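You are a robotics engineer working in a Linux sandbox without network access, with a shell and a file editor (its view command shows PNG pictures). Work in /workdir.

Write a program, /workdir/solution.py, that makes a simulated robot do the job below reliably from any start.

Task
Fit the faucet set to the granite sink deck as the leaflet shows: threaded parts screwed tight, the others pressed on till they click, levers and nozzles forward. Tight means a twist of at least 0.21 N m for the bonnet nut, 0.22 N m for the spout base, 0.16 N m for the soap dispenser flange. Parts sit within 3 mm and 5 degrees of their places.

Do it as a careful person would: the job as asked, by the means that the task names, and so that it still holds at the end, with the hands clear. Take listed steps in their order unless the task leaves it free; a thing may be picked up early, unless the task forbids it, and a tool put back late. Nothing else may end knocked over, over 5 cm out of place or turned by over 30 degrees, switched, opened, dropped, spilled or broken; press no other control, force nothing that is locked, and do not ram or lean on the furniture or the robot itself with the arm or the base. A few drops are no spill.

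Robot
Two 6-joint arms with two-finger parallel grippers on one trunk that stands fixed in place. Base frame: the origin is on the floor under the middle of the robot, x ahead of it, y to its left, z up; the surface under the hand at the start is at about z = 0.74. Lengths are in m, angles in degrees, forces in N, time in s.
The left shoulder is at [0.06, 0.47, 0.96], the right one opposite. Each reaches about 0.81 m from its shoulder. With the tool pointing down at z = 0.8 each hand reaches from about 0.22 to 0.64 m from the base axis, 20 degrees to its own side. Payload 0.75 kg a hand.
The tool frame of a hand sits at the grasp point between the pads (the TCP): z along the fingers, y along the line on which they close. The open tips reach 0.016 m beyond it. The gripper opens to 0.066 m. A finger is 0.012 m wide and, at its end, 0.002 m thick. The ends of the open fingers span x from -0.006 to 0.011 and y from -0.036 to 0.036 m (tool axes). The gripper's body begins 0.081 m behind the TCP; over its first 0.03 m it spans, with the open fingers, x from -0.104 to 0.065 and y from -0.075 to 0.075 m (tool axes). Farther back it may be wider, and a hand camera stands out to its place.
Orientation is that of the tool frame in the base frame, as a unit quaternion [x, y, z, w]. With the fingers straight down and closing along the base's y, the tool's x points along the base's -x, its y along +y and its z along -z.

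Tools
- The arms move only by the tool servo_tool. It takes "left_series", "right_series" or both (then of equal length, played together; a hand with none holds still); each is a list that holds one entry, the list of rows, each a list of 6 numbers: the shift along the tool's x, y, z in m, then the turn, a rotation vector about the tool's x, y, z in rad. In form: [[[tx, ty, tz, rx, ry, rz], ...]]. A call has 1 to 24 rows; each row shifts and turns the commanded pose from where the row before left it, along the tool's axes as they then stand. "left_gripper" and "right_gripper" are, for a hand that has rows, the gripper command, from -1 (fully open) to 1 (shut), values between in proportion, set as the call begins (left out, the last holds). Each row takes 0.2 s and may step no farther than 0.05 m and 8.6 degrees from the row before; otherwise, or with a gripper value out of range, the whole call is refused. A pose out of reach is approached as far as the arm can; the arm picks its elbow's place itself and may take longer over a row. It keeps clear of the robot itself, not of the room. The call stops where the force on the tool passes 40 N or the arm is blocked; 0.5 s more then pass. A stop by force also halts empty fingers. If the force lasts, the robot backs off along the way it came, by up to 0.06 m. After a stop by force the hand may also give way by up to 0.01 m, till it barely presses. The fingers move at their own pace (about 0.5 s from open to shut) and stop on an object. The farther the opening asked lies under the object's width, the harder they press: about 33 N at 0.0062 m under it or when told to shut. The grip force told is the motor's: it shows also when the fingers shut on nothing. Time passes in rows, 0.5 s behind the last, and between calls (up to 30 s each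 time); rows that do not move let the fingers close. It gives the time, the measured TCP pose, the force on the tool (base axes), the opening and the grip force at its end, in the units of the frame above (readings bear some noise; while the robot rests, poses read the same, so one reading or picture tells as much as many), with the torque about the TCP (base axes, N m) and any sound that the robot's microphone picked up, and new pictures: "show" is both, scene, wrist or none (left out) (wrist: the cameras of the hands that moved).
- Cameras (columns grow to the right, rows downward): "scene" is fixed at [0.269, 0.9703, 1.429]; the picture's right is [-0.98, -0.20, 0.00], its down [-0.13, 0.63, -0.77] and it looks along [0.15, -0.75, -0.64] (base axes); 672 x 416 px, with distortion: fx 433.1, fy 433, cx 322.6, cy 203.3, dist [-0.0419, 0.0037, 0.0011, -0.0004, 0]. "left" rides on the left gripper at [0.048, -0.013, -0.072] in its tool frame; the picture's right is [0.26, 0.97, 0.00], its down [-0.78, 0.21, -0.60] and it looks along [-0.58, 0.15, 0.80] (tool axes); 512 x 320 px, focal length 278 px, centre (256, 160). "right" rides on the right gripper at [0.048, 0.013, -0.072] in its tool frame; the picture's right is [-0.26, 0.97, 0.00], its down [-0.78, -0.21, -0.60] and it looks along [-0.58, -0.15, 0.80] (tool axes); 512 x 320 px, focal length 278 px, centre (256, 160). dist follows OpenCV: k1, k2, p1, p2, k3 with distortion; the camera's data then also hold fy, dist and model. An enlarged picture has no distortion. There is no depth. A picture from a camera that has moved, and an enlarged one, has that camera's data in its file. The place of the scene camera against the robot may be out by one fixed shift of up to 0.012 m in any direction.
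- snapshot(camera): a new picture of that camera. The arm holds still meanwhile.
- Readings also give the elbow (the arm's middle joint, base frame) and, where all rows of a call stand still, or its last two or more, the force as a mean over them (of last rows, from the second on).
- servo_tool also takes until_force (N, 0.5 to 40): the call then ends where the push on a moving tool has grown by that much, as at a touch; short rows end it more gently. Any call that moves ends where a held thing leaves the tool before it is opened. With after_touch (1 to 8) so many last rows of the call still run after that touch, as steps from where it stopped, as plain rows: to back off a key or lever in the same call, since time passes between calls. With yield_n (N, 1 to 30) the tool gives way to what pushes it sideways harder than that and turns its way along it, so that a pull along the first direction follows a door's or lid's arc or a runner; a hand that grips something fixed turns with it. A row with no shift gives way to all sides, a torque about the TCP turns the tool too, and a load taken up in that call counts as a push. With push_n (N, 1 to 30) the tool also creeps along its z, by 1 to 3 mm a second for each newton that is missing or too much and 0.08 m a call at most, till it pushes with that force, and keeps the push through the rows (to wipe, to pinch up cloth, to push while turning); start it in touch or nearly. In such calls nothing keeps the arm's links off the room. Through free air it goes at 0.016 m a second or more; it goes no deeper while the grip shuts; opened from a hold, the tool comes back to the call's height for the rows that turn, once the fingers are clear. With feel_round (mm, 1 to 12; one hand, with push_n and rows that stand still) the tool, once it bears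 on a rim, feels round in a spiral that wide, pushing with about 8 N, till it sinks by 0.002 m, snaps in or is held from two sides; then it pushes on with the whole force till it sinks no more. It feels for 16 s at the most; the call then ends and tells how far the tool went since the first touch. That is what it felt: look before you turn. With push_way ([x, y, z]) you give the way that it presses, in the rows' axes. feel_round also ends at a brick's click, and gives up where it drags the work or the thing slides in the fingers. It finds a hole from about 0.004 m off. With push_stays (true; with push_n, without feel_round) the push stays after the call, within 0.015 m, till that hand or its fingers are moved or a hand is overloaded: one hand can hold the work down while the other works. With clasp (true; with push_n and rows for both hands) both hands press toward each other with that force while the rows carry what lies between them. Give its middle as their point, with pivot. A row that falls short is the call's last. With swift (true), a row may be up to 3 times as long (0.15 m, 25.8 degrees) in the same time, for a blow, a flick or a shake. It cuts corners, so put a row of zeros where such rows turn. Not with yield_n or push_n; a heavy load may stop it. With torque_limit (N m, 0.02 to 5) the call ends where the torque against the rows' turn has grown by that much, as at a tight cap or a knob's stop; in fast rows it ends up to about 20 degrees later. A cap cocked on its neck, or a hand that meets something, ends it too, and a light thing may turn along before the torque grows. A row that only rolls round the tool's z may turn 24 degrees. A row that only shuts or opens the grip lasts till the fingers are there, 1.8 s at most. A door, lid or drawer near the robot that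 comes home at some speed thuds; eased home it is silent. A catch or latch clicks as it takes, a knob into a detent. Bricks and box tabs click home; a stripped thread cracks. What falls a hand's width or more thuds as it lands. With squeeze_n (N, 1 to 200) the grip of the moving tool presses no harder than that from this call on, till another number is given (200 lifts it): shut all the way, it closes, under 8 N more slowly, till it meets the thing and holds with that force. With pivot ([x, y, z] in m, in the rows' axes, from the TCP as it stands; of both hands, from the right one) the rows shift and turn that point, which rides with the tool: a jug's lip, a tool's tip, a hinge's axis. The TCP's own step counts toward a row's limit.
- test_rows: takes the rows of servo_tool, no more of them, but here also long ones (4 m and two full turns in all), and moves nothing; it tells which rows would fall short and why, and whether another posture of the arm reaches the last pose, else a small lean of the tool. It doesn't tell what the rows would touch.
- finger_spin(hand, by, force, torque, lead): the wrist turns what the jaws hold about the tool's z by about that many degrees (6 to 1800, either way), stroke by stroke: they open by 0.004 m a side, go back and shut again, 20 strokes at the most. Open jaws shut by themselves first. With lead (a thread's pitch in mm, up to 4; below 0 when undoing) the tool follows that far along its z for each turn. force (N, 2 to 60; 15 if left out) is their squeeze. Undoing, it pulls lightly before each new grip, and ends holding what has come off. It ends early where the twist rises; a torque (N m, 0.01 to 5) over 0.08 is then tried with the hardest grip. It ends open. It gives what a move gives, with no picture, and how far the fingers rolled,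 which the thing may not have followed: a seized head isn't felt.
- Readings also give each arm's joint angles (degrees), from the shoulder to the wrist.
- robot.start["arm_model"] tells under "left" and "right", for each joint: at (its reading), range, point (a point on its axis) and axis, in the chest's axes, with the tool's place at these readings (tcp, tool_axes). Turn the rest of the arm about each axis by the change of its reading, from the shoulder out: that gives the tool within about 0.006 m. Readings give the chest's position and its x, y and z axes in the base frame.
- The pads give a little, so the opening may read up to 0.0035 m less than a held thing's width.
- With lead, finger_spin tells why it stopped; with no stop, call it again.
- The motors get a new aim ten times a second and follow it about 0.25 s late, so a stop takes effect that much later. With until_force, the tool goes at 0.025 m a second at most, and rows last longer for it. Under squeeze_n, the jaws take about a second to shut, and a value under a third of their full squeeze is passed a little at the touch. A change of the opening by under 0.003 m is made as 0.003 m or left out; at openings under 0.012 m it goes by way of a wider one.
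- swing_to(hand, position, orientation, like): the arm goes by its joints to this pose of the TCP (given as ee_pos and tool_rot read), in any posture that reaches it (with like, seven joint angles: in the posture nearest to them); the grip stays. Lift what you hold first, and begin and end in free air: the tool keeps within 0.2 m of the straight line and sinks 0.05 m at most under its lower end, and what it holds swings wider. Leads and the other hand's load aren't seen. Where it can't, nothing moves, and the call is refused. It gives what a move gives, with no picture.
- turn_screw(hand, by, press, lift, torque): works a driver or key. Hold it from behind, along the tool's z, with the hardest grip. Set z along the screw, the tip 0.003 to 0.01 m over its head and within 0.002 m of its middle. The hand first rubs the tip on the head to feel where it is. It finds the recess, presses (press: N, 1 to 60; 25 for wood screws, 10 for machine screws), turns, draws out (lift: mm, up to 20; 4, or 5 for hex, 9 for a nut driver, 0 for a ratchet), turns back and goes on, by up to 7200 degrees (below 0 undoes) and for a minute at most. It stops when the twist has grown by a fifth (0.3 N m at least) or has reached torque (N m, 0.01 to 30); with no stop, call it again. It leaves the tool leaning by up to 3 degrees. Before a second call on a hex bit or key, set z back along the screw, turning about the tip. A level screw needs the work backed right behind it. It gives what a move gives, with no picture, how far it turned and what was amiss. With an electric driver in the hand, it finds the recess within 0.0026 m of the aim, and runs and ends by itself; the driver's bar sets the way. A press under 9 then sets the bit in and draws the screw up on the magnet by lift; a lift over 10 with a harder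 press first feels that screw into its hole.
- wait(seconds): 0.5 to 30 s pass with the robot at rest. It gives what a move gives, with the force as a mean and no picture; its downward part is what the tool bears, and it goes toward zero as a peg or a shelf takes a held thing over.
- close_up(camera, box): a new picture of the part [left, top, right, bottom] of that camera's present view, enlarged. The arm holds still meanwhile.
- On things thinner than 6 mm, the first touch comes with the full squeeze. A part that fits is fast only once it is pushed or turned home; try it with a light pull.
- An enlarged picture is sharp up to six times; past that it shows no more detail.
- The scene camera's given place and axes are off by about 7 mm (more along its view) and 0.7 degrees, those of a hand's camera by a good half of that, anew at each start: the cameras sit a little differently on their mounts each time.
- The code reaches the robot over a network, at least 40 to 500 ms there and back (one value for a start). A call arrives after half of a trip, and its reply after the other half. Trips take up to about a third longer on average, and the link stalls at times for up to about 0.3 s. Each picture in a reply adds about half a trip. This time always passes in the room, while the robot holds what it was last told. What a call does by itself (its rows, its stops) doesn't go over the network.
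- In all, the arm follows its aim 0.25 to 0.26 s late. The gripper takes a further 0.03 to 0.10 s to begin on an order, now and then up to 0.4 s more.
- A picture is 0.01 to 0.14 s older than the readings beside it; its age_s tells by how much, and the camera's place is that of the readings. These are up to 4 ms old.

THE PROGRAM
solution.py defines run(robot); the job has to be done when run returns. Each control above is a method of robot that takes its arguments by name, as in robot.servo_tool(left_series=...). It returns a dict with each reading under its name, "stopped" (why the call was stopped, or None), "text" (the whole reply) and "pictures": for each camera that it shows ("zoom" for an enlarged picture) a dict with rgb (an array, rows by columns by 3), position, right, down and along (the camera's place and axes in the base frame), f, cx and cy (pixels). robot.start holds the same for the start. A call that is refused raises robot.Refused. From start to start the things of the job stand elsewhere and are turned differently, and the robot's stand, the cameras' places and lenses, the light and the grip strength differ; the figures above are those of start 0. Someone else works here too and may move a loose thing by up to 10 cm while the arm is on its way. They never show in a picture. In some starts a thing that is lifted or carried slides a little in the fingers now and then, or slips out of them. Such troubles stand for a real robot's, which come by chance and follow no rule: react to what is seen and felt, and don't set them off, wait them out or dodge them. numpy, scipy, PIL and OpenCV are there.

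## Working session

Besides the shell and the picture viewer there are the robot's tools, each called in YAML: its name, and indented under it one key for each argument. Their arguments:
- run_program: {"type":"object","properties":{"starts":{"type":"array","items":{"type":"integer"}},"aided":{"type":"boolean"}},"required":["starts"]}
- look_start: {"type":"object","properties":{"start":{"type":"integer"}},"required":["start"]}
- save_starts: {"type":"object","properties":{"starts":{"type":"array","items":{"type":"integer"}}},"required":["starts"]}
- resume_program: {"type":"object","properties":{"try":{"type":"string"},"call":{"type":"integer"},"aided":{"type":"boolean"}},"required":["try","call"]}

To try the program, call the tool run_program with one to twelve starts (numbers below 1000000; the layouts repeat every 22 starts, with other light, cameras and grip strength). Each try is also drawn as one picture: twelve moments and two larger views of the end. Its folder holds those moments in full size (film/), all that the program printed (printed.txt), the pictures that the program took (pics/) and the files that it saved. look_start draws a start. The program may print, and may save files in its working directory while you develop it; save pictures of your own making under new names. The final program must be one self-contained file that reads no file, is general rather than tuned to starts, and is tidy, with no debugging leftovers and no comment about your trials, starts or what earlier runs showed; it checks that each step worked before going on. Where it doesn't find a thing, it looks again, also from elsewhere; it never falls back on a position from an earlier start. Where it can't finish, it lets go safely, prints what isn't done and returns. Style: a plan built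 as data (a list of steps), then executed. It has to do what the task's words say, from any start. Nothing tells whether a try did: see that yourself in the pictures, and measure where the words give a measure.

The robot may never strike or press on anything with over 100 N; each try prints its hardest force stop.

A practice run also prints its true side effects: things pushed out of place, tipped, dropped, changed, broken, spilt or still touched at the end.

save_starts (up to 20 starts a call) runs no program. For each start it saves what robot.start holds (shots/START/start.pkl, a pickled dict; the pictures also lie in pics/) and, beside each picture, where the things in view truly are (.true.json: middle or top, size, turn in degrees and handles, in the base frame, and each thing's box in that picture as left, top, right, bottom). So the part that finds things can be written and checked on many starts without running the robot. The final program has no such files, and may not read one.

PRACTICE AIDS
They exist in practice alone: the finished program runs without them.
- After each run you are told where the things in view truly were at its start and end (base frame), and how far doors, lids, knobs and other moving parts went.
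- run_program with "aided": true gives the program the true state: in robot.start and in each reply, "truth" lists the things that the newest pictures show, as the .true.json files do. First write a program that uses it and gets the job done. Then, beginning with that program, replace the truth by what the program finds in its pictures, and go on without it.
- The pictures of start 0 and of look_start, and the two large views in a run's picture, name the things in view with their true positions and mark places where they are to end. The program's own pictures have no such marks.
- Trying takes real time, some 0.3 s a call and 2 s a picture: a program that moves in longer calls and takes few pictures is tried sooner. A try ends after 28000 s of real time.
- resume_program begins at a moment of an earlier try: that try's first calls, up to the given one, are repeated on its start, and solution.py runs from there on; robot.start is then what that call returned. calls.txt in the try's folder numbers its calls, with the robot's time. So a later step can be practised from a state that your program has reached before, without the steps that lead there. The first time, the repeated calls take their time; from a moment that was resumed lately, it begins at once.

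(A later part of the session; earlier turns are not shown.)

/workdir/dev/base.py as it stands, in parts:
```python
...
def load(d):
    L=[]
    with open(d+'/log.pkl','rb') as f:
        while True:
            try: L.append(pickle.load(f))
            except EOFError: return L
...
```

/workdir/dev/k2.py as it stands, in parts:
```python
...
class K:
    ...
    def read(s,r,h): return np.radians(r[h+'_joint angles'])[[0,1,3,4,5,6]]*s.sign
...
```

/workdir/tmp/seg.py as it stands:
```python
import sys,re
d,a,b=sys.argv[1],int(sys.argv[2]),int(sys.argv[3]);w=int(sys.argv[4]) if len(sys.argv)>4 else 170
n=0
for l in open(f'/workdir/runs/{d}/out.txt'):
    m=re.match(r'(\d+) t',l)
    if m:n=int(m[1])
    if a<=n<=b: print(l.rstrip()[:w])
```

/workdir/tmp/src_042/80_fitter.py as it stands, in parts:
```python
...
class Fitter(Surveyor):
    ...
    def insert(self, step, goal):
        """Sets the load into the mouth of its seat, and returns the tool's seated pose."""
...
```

View /workdir/tmp/a.png

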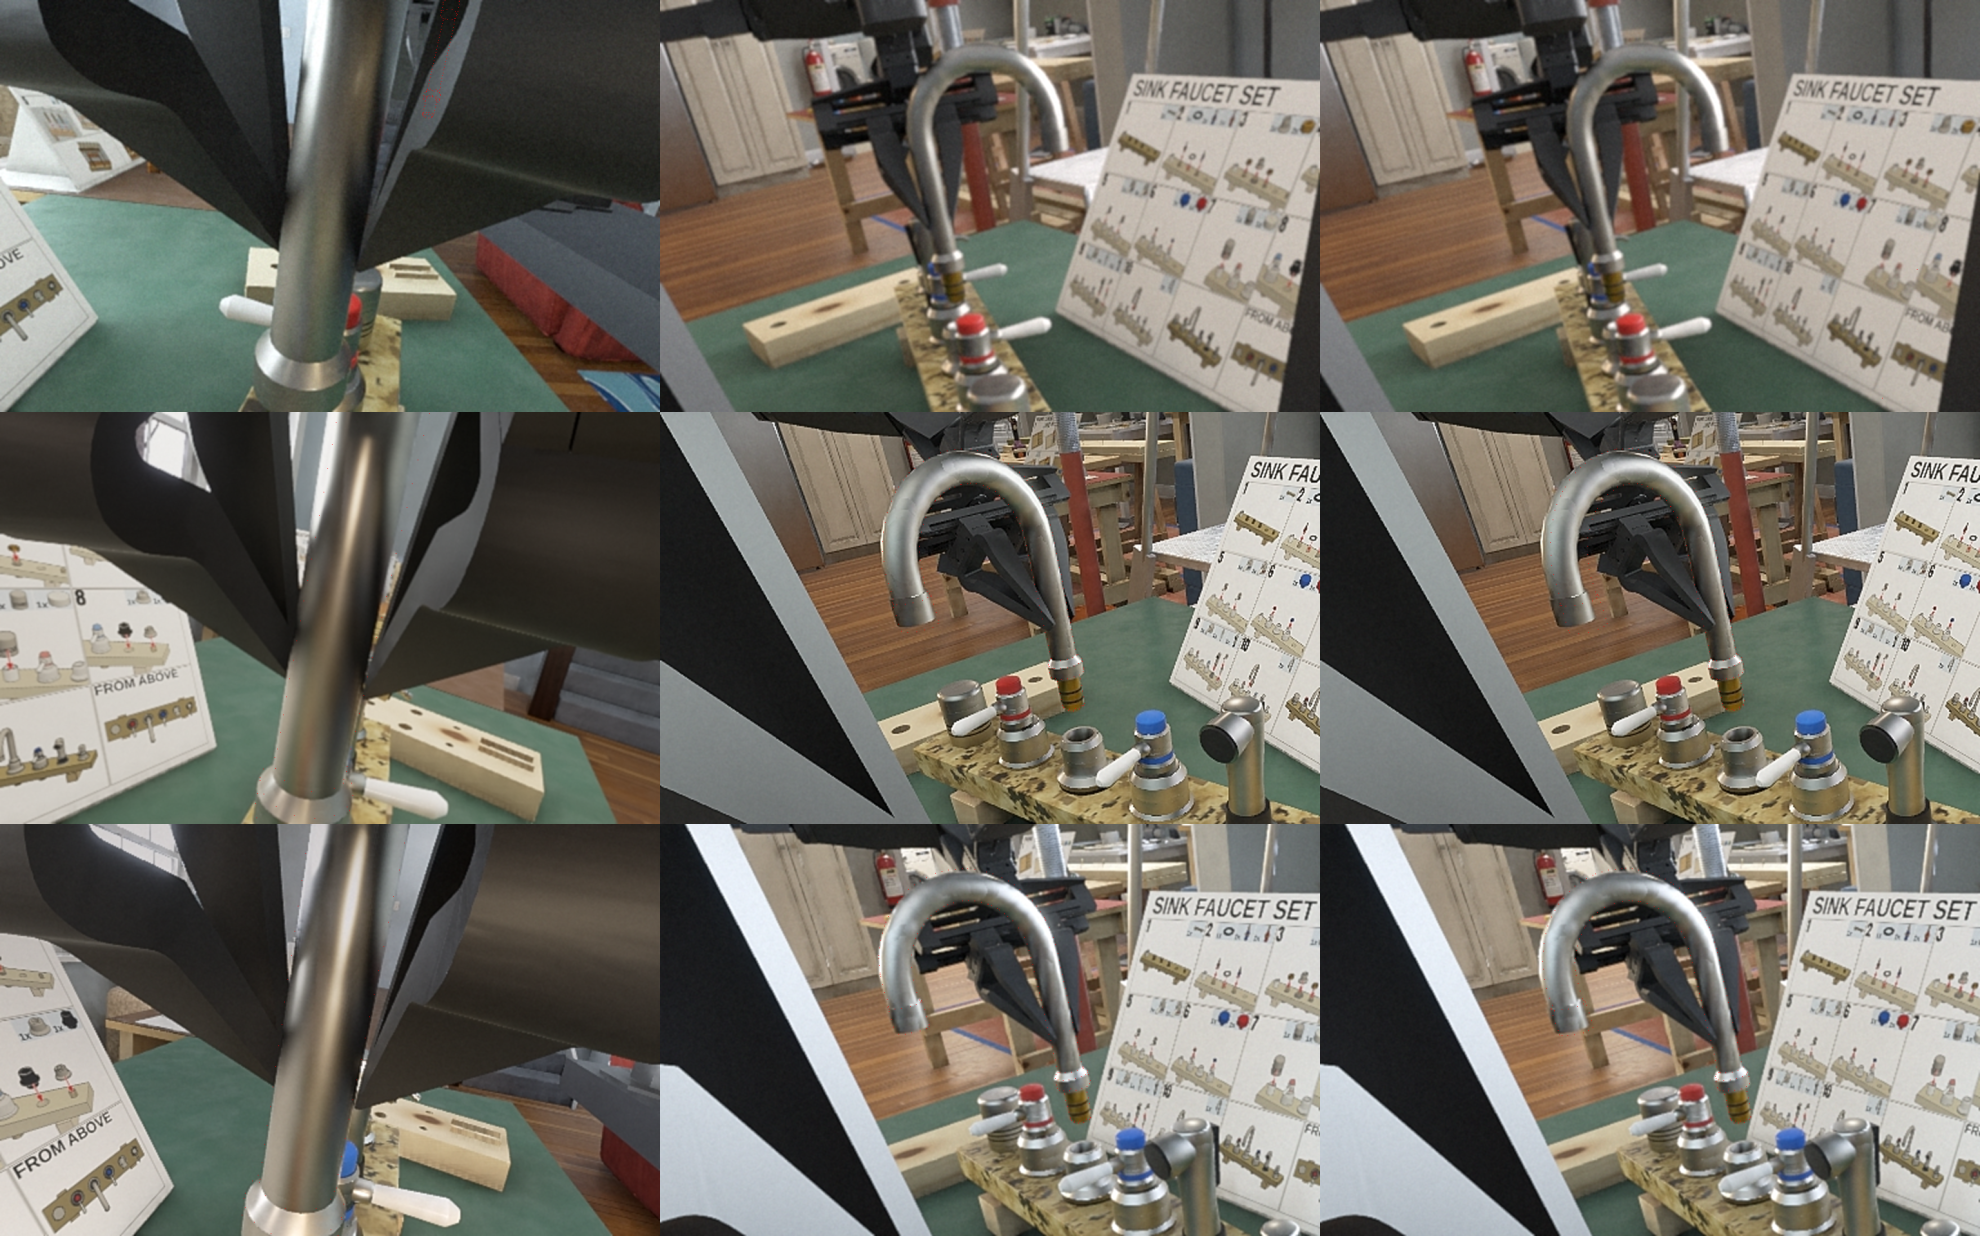

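```bash
cd /workdir; cat > tmp/g2.py <<'E'
import sys;sys.path.insert(0,'/workdir/dev')
import pickle,glob,re
for d in sorted(glob.glob('runs/042_start*')+glob.glob('runs/041_start*')):
    txt=open(d+'/steps.txt').read().split('STEP 1 ')[0]
    ev=re.findall(r'(grab|drop|TROUBLE) #(\d+)(?: (\w) cost \d+ grip (\w+))?',txt)
    spans=[(int(a[1]),int(b[1]),a[2],b[0]) for a,b in zip(ev,ev[1:]) if a[0]=='grab' and a[3]=='gasket']
    if not spans: continue
    R=[]
    with open(d+'/log.pkl','rb') as f:
        while len(R)<=spans[-1][1]:
            n,k,r=pickle.load(f)
            if n!='note': r.pop('pictures');R.append((n,k,r))
    out=[]
    for a,b,s,why in spans:
        h='left' if s=='l' else 'right'
        g=[R[i][2][h+'_grip_force'] for i in range(a,b+1) if h+'_gripper' in R[i][1] and abs(R[i][1][h+'_gripper']-(1-2*46.5/66))<.01]
        out.append(f'{why[0]}:{len(g)} '+(f'{min(g)}-{max(g)}' if g and min(g)>1.5 else ' '.join(map(str,g[:14]))))
    print(d[5:],' | '.join(out)[:230],flush=True)
E
OMP_NUM_THREADS=1 timeout 500 python3 tmp/g2.py
```

```text
041_start22 d:0 
041_start23 d:0  | d:0 
041_start26 d:0 
041_start29 T:0  | T:0  | d:0 
041_start31 d:0  | d:0 
041_start34 d:0 
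041_start35 d:0  | d:0 
041_start41 T:0  | d:0 
042_start20 T:81 6.5 6.7 6.9 6.5 7.2 6.4 6.9 6.2 6.7 6.3 6.8 6.6 6.9 6.5 | d:16 31.4-32.4
042_start21 d:34 3.7-16.6
042_start25 d:19 2.9-15.7
042_start30 d:37 4.6-20.2
042_start32 d:6 3.3-4.2 | T:20 19.5 5.4 5.3 6.3 5.4 5.7 4.7 5.8 6.0 5.6 5.4 6.0 5.9 5.4 | d:18 20.4-21.7
042_start33 T:20 3.0 3.2 0.1 0.0 0.0 0.0 0.0 0.1 0.1 0.0 0.1 0.1 0.1 0.1 | d:7 2.9-5.2 | T:3 0.8 0.1 0.1 | d:37 1.9-21.3
042_start37 T:5 2.6 0.0 0.2 0.1 0.0 | d:24 3.7-14.6
042_start39 T:88 4.3 0.1 0.0 0.1 0.0 0.1 0.1 0.0 0.1 0.1 0.0 0.0 0.1 0.1 | T:3 16.9-17.5 | T:3 19.3-19.7 | T:3 15.8-16.1 | T:3 5.0 0.1 0.0 | T:3 16.3-16.9
042_start40 T:81 5.7 4.8 5.1 5.0 5.0 4.4 5.1 5.1 4.7 5.2 4.8 4.9 5.0 5.2 | d:18 30.5-31.7
042_start53 d:6 2.4-4.4 | d:32 4.0-17.3
042_start56 T:17 3.6-21.9 | d:33 5.2-21.3
042_start63 d:37 4.1-20.2
```

```bash
cd /workdir; sed '/STEP 1 /q' runs/042_start39/steps.txt | cut -c1-130 | head -48; cat tmp/tiles.py | cut -c1-200
```

```text
FIND #62 54 missing [] 55 s
STEP 0 gasket #62 t181
  grab #66 r cost 3 grip gasket -4.5/9.0 tilt 50 at [438 -266 789]
  sighted #89 [0.1 0.5 -1.2] hold [6.8 0.1 10.9]
  lower #100 lean [-0.8 0.9] at [-0.6 0.4 24.3] aim [0.0 -0.0] gap 0.0468
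  sighted #108 [-1.6 -1.1 -4.7] hold [7.9 0.6 9.6]
  lower #122 lean [0.2 0.2] at [0.7 -0.0 24.9] aim [0.2 -0.3] gap 0.0468
  sighted #130 [-0.3 2.0 -0.4] hold [7.5 2.2 10.0]
  lower #146 lean [-0.8 0.6] at [0.7 0.7 24.6] aim [0.1 -0.2] gap 0.0468
  sighted #154 [-1.5 1.4 -3.6] hold [7.5 4.5 9.5]
  lower #168 lean [0.8 -1.2] at [0.5 -0.2 24.3] aim [0.3 -0.3] gap 0.0468
  sighted #176 [-1.0 1.0 -4.2] hold [9.3 6.5 10.6]
  lower #189 lean [-2.0 -1.4] at [-1.6 1.6 24.5] aim [-0.0 0.2] gap 0.0468
  TROUBLE #192 Failed('the gasket does not go on') < fit mount slip_on
  drop #201 lean 1.4 at [-66.8 -372.3 -12.4] gap 0.0468
FIND #235 26 missing [] 21 s
  MOVED gasket [432 -249 783] by 18 lean 0
STEP 0 gasket #235 t479
  grab #237 r cost 6 grip gasket -2/9.0 tilt 45 at [433 -251 783]
  TROUBLE #251 Failed('out of reach') < fit mount slip_on hover reach travel
  drop #257 lean 0.2 at [-74.1 -359.1 -19.4] gap 0.0491
FIND #289 26 missing [] 17 s
STEP 0 gasket #289 t648
  grab #292 r cost 6 grip gasket -2/9.0 tilt 45 at [434 -252 783]
  TROUBLE #306 Failed('out of reach') < fit mount slip_on hover reach travel
  drop #312 lean 0.4 at [-72.8 -360.1 -19.3] gap 0.0495
FIND #343 26 missing [] 16 s
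STEP 0 gasket #343 t808
  grab #346 r cost 3 grip gasket -4.5/9.0 tilt 45 at [433 -252 785]
  TROUBLE #360 Failed('out of reach') < fit mount slip_on hover reach travel
  drop #366 lean 0.0 at [-75.1 -360.1 -18.9] gap 0.049
FIND #397 26 missing [] 17 s
STEP 0 gasket #397 t968
  grab #400 r cost 3 grip gasket -4.5/9.0 tilt 45 at [431 -251 786]
  TROUBLE #411 Lost('the gasket is not in the fingers') < fit mount lift measure_hold measure_hold doubt_load feel_load
FIND #444 26 missing [] 17 s
STEP 0 gasket #444 t1103
  grab #447 r cost 3 grip gasket -4.5/9.0 tilt 45 at [431 -252 786]
  TROUBLE #461 Failed('out of reach') < fit mount slip_on hover reach travel
  drop #467 lean 0.3 at [-75.5 -361.2 -19.1] gap 0.0491
LEFT ['gasket', 'blue cartridge', 'red cartridge', 'spout base', 'nut', 'nut', 'escutcheon', 'escutcheon', 'cold lever', 'hot leve
"""tiles.py RUN FROM TO [size]: wrist/zoom pictures of calls as one sheet"""
import sys;sys.path.insert(0,'dev')
import pickle,cv2,numpy as np
from PIL import Image
d,a,b=sys.argv[1],int(sys.argv[2]),int(sys.argv[3]);W=int(sys.argv[4]) if len(sys.argv)>4 else 370;ims=[];i=-1
with open(f'runs/{d}/log.pkl','rb') as f:
    while i<b:
        try:x=pickle.load(f)
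        except EOFError:break
        if x[0]=='note':continue
        i+=1
        if i>=a:
            for c,p in x[2]['pictures'].items():
                im=p['rgb'];im=im if x[1].get('camera',c)=='scene' else im[::-1,::-1]
                s=min(W/im.shape[1],W*.7/im.shape[0]);im=np.ascontiguousarray(cv2.resize(im,None,fx=s,fy=s,interpolation=cv2.INTER_AREA));cv2.putText(im,f'{i} {c}',(3,12),0,.45,(255,255,0),1);ims.appe
x=y=h=0;S=np.zeros((6000,1500,3),np.uint8)
for im in ims:
    if x+im.shape[1]>1500:x=0;y+=h+3;h=0
    S[y:y+im.shape[0],x:x+im.shape[1]]=im;x+=im.shape[1]+3;h=max(h,im.shape[0])
Image.fromarray(S[:y+h]).save(sys.argv[5] if len(sys.argv)>5 else 'tmp/a.png')
```

```bash
cd /workdir; sed -i 's/" ".join(map(str,g\[:14\]))/X/; s/'"' '"'.join(map(str,g\[:14\]))/"".join("#" if x>10 else "+" if x>1 else "." for x in g)/' tmp/g2.py; sed -i "s/+glob.glob('runs\/041_start\*')//; s/042_start\*/042_start[234][02]/" tmp/g2.py; OMP_NUM_THREADS=1 timeout 500 python3 tmp/g2.py; for r in 20 32 40; do sed '/STEP 1 /q' runs/042_start$r/steps.txt | grep -E 'grab|TROUBLE|drop' | cut -c1-130; done
```

```text
042_start20 T:81 +++++++++++++++++++++++++++++++++++++++++++++++++++++++++++++++.................. | d:16 31.4-32.4
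042_start30 d:37 4.6-20.2
042_start32 d:6 3.3-4.2 | T:20 #+++++++++++++++++.. | d:18 20.4-21.7
042_start40 T:81 +++++++++++++++++++###........................................................... | d:18 30.5-31.7
  grab #66 r cost 5 grip gasket -4.5/9.0 tilt 55 at [425 -280 787]
  TROUBLE #180 Lost('the gasket is not in the fingers') < fit mount slip_on lower lower measure_hold measure_hold doubt_load feel_
  grab #217 l cost 3 grip gasket -4.5/9.0 tilt 26 at [553 102 825]
  drop #248 lean 0.9 at [0.6 -0.4 14.5] gap 0.0508
  grab #63 r cost 15 grip gasket -2/9.0 tilt 15 at [408 -241 786] > [402 4]
  drop #77 lean 0.4 at [-185.5 -131.5 -64.5] gap 0.0464
  grab #82 l cost 8 grip gasket 0/9.0 tilt 20 at [400 6 740]
  TROUBLE #119 Failed('out of reach') < fit mount slip_on hover reach travel
  drop #125 lean 0.2 at [-90.1 -7.5 -64.1] gap 0.0471
  grab #158 l cost 1 grip gasket -4.5/9.0 tilt 20 at [588 137 826]
  drop #191 lean 1.2 at [0.7 -0.1 11.9] gap 0.0506
  grab #65 r cost 3 grip gasket -4.5/9.0 tilt 40 at [440 -376 786]
  TROUBLE #177 Lost('the gasket is not in the fingers') < fit mount slip_on lower lower measure_hold measure_hold doubt_load feel_
  grab #217 l cost 3 grip gasket -4.5/9.0 tilt 22 at [555 53 828]
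  drop #250 lean 0.4 at [1.9 -0.2 17.6] gap 0.0509
```

```bash
cd /workdir; python3 tmp/seg.py 042_start39 236 251 200 | grep -v 'deck+' | cut -c1-165; python3 tmp/tiles.py 042_start39 236 250 480 tmp/a.png; python3 tmp/seg.py 042_start32 100 119 200 | grep -E 'ring|sighted|lower|TROUBLE' | cut -c1-165;  sed '/STEP 1 /q' runs/042_start56/steps.txt | cut -c1-130 | head -14
```

```text
236 t507 l n24  at [222.6 552.5 1119.7] err [2.6 2.5 -0.3] [-0.4 0.1 -0.0] F[5 2 4] T[0.13 -0.20 -0.01] gap 66.1
237 t512 r n19  at [429.7 -245.8 827.4] err [0.4 -0.6 0.2] [0.1 -0.2 -0.2] F[-4 -4 2] T[-0.13 0.03 -0.11] gap 65.9
   fit gasket 3.5 score 0.36 moved [0.6 -1.1 -0.6] turned [0.0 -0.0 0.6] -> [432.9 -250.5 781.3]
  grab #237 r cost 6 grip gasket -2/9.0 tilt 45 at [433 -251 783]
238 t513 r n3  at [419.8 -234.1 815.3] err [0.5 -1.9 1.0] [-0.1 0.1 0.1] F[-4 -6 3] T[-0.15 0.06 -0.06] gap 65.9
239 t514 r n4  at [424.3 -236.4 809.3] err [1.2 0.9 1.3] [0.2 -0.0 0.2] F[1 2 2] T[-0.11 0.06 -0.07] gap 65.9
240 t516 r n4  at [426.3 -243.3 800.1] err [-1.0 -0.4 -0.7] [0.1 0.1 0.2] F[1 2 2] T[-0.17 0.05 -0.14] gap 65.9
241 t517 r n4  at [429.7 -245.9 797.9] err [-0.2 0.4 1.3] [0.2 -0.1 0.2] F[0 2 4] T[-0.08 0.00 -0.09] gap 65.9
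242 t518 r n2  at [429.9 -246.3 797.8] err [0.0 0.1 1.2] [0.1 -0.1 0.3] F[-1 2 6] T[0.12 -0.10 -0.02] gap 54.7
243 t519 r n2  at [429.8 -246.6 798.2] err [-0.0 -0.3 1.6] [0.1 -0.1 0.2] F[-2 1 6] T[-0.02 -0.06 -0.08] gap 50.0
244 t521 r n2  at [429.9 -246.7 798.2] err [0.1 -0.4 1.6] [-0.0 -0.1 0.3] F[-2 0 6] T[0.18 -0.07 0.03] gap 49.1
245 t523 r n9  at [428.9 -247.5 843.8] err [-1.0 -1.1 -0.8] [-0.2 0.2 0.2] F[1 1 -4] T[0.13 -0.05 0.11] gap 49.1
   fit gasket 1.2 score 0.30 moved [-2.1 -0.0 -0.1] turned [0.6 -3.5 -0.6] -> [6.3 -0.1 15.4]
   fit gasket 3.5 score 0.69 moved [-2.9 0.2 -4.4] turned [5.6 -14.6 -5.6] -> [5.3 0.0 11.2]
   ring lean 16.7 at [-76.4 -358.9 22.1] hold [5.3 0.0 11.2] gap 0.0491 16.9
247 t526 l n12  at [342.0 359.4 1061.8] err [2.0 -0.6 1.8] [-0.4 0.2 -0.4] F[0 0 4] T[0.06 0.16 -0.01] gap 66.1
248 t532 r n23  at [498.4 53.5 914.4] err [0.6 0.5 2.2] [0.2 -0.0 0.2] F[13 14 1] T[-0.17 0.10 0.04] gap 49.1
   fit gasket 1.2 score 0.80 moved [-0.5 0.3 0.1] turned [0.3 0.1 -0.2] -> [4.8 0.3 11.4]
   fit gasket 3.5 score 0.81 moved [-0.5 0.2 0.2] turned [0.3 0.1 -0.3] -> [4.8 0.3 11.5]
   ring lean 0.3 at [-9.9 -52.0 92.4] hold [4.8 0.3 11.4] gap 0.0491 17.5
251 t536 l n12  at [223.3 551.5 1118.8] err [3.3 1.5 -1.2] [-0.8 0.5 -0.1] F[1 0 -5] T[0.09 -0.25 0.02] gap 66.1
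  TROUBLE #251 Failed('out of reach') < fit mount slip_on hover reach travel
  sighted #102 [0.1 0.1 -1.5] hold [9.9 -0.1 17.8]
   ring lean 12.8 at [0.1 0.2 20.2] hold [8.5 -0.3 14.0] gap 0.0477 0.0
  lower #116 lean [-9.8 8.1] at [0.1 0.2 20.2] aim [0.0 0.0] gap 0.0477
  TROUBLE #119 Failed('out of reach') < fit mount slip_on hover reach travel
FIND #63 54 missing [] 62 s
STEP 0 gasket #63 t197
  grab #65 r cost 1 grip gasket -4.5/9.0 tilt 25 at [442 -467 788]
  sighted #85 [0.3 0.0 -2.0] hold [5.7 0.5 10.5]
  lower #96 lean [-8.3 -9.9] at [-0.1 0.3 19.3] aim [0.0 0.0] gap 0.0505
  TROUBLE #99 Failed('out of reach') < fit mount slip_on hover reach travel
  drop #105 lean 0.3 at [-114.4 -420.6 -22.3] gap 0.0505
FIND #136 26 missing [] 19 s
  MOVED tray [533 -469 761] by 7 lean 0
  MOVED blue cartridge [565 -498 798] by 6 lean 0
  MOVED blue button [509 -496 780] by 7 lean 0
  MOVED red button [509 -441 782] by 5 lean 0
  MOVED rails [533 -469 784] by 7 lean 0
STEP 0 gasket #136 t400
```

View /workdir/tmp/a.png

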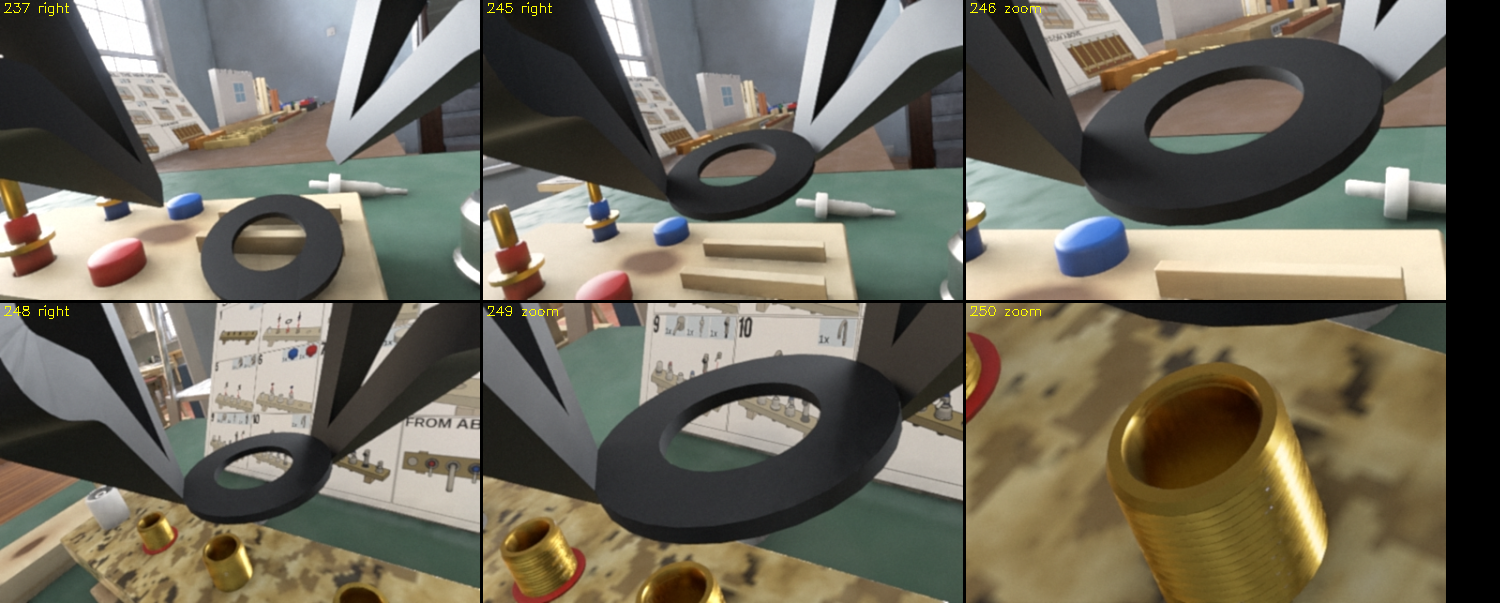

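```bash
cd /workdir; for d in runs/042_start* runs/041_start*; do echo "${d:5}: $(sed '/STEP 1 /q' $d/steps.txt | grep -E 'grab|TROUBLE|lower|check|again' | sed -E 's/ *grab #[0-9]+ (.) cost ([0-9]+) grip gasket ([-0-9.]+)\/9.0 tilt ([0-9]+) at \[([0-9]+) ([-0-9]+) ([0-9]+)\]( >)?.*/| \1 c\2 d\3 T\4 z\7\8/; s/ *lower.*/L/; s/ *TROUBLE #[0-9]+ [A-Za-z]+\(.(the gasket )?([a-z ]+).*< fit (mount )?([a-z_]+).*/[\2:\4]/; s/ *check #[0-9]+ h ([-0-9.]+).*/ok\1/; s/ *again.*/ag/' | tr '\n' ' ' | cut -c1-330)"; done
```

```text
042_start20: | r c5 d-4.5 T55 z787 L L L [is not in the fingers:slip_on] | l c3 d-4.5 T26 z825 L ok-0.6 
042_start21: | r c2 d-4.5 T35 z785 L L ok0.2 
042_start25: | l c11 d0 T50 z789 L ok0.6 
042_start30: | r c4 d-4.5 T50 z787 L L ok0.4 
042_start32: | r c15 d-2 T15 z786 > | l c8 d0 T20 z740 L [out of reach:slip_on] | l c1 d-4.5 T20 z826 L ok-0.2 
042_start33: | l c10 d-4.5 T55 z788 [is not in the fingers:slip_on] | r c15 d-2 T15 z787 > | l c8 d0 T20 z742 [is not in the fingers:lift] | l c8 d0 T20 z742 L L ok-0.0 
042_start37: | r c5 d-4.5 T55 z787 [is not in the fingers:slip_on] | r c5 d-4.5 T55 z787 L ok0.4 
042_start39: | r c3 d-4.5 T50 z789 L L L L L [does not go on:slip_on] | r c6 d-2 T45 z783 [out of reach:slip_on] | r c6 d-2 T45 z783 [out of reach:slip_on] | r c3 d-4.5 T45 z785 [out of reach:slip_on] | r c3 d-4.5 T45 z786 [is not in the fingers:lift] | r c3 d-4.5 T45 z786 [out of reach:slip_on] 
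042_start40: | r c3 d-4.5 T40 z786 L L L [is not in the fingers:slip_on] | l c3 d-4.5 T22 z828 L ok0.3 
042_start53: | r c15 d-2 T10 z790 > | l c8 d0 T25 z745 L L ok0.1 
042_start56: | r c1 d-4.5 T25 z788 L [out of reach:slip_on] | r c1 d-4.5 T25 z788 L L ok0.1 
042_start63: | r c3 d-4.5 T40 z787 L L ok-0.1 
041_start22: | l c3 d-4.5 T45 z788 L ok-0.1 
041_start23: | r c15 d-2 T15 z783 > | l c8 d0 T25 z738 L L ok-0.2 
041_start26: | l c6 d-4.5 T55 z785 L ok0.1 
041_start29: | r c2 d-4.5 T35 z788 [is not in the fingers:lift] | r c2 d-4.5 T35 z788 [is not in the fingers:lift] | r c2 d-4.5 T35 z787 L L L ok-0.2 
041_start31: | r c15 d-2 T10 z790 > | l c8 d0 T25 z744 L ok0.4 
041_start34: | r c1 d-4.5 T25 z787 L ok-0.4 
041_start35: | r c15 d-2 T20 z785 > | l c8 d0 T25 z740 L L L ok-0.1 
041_start41: | r c3 d-4.5 T40 z786 L [is not in the fingers:slip_on] | r c3 d-4.5 T37 z827 L L L ok0.1 
```

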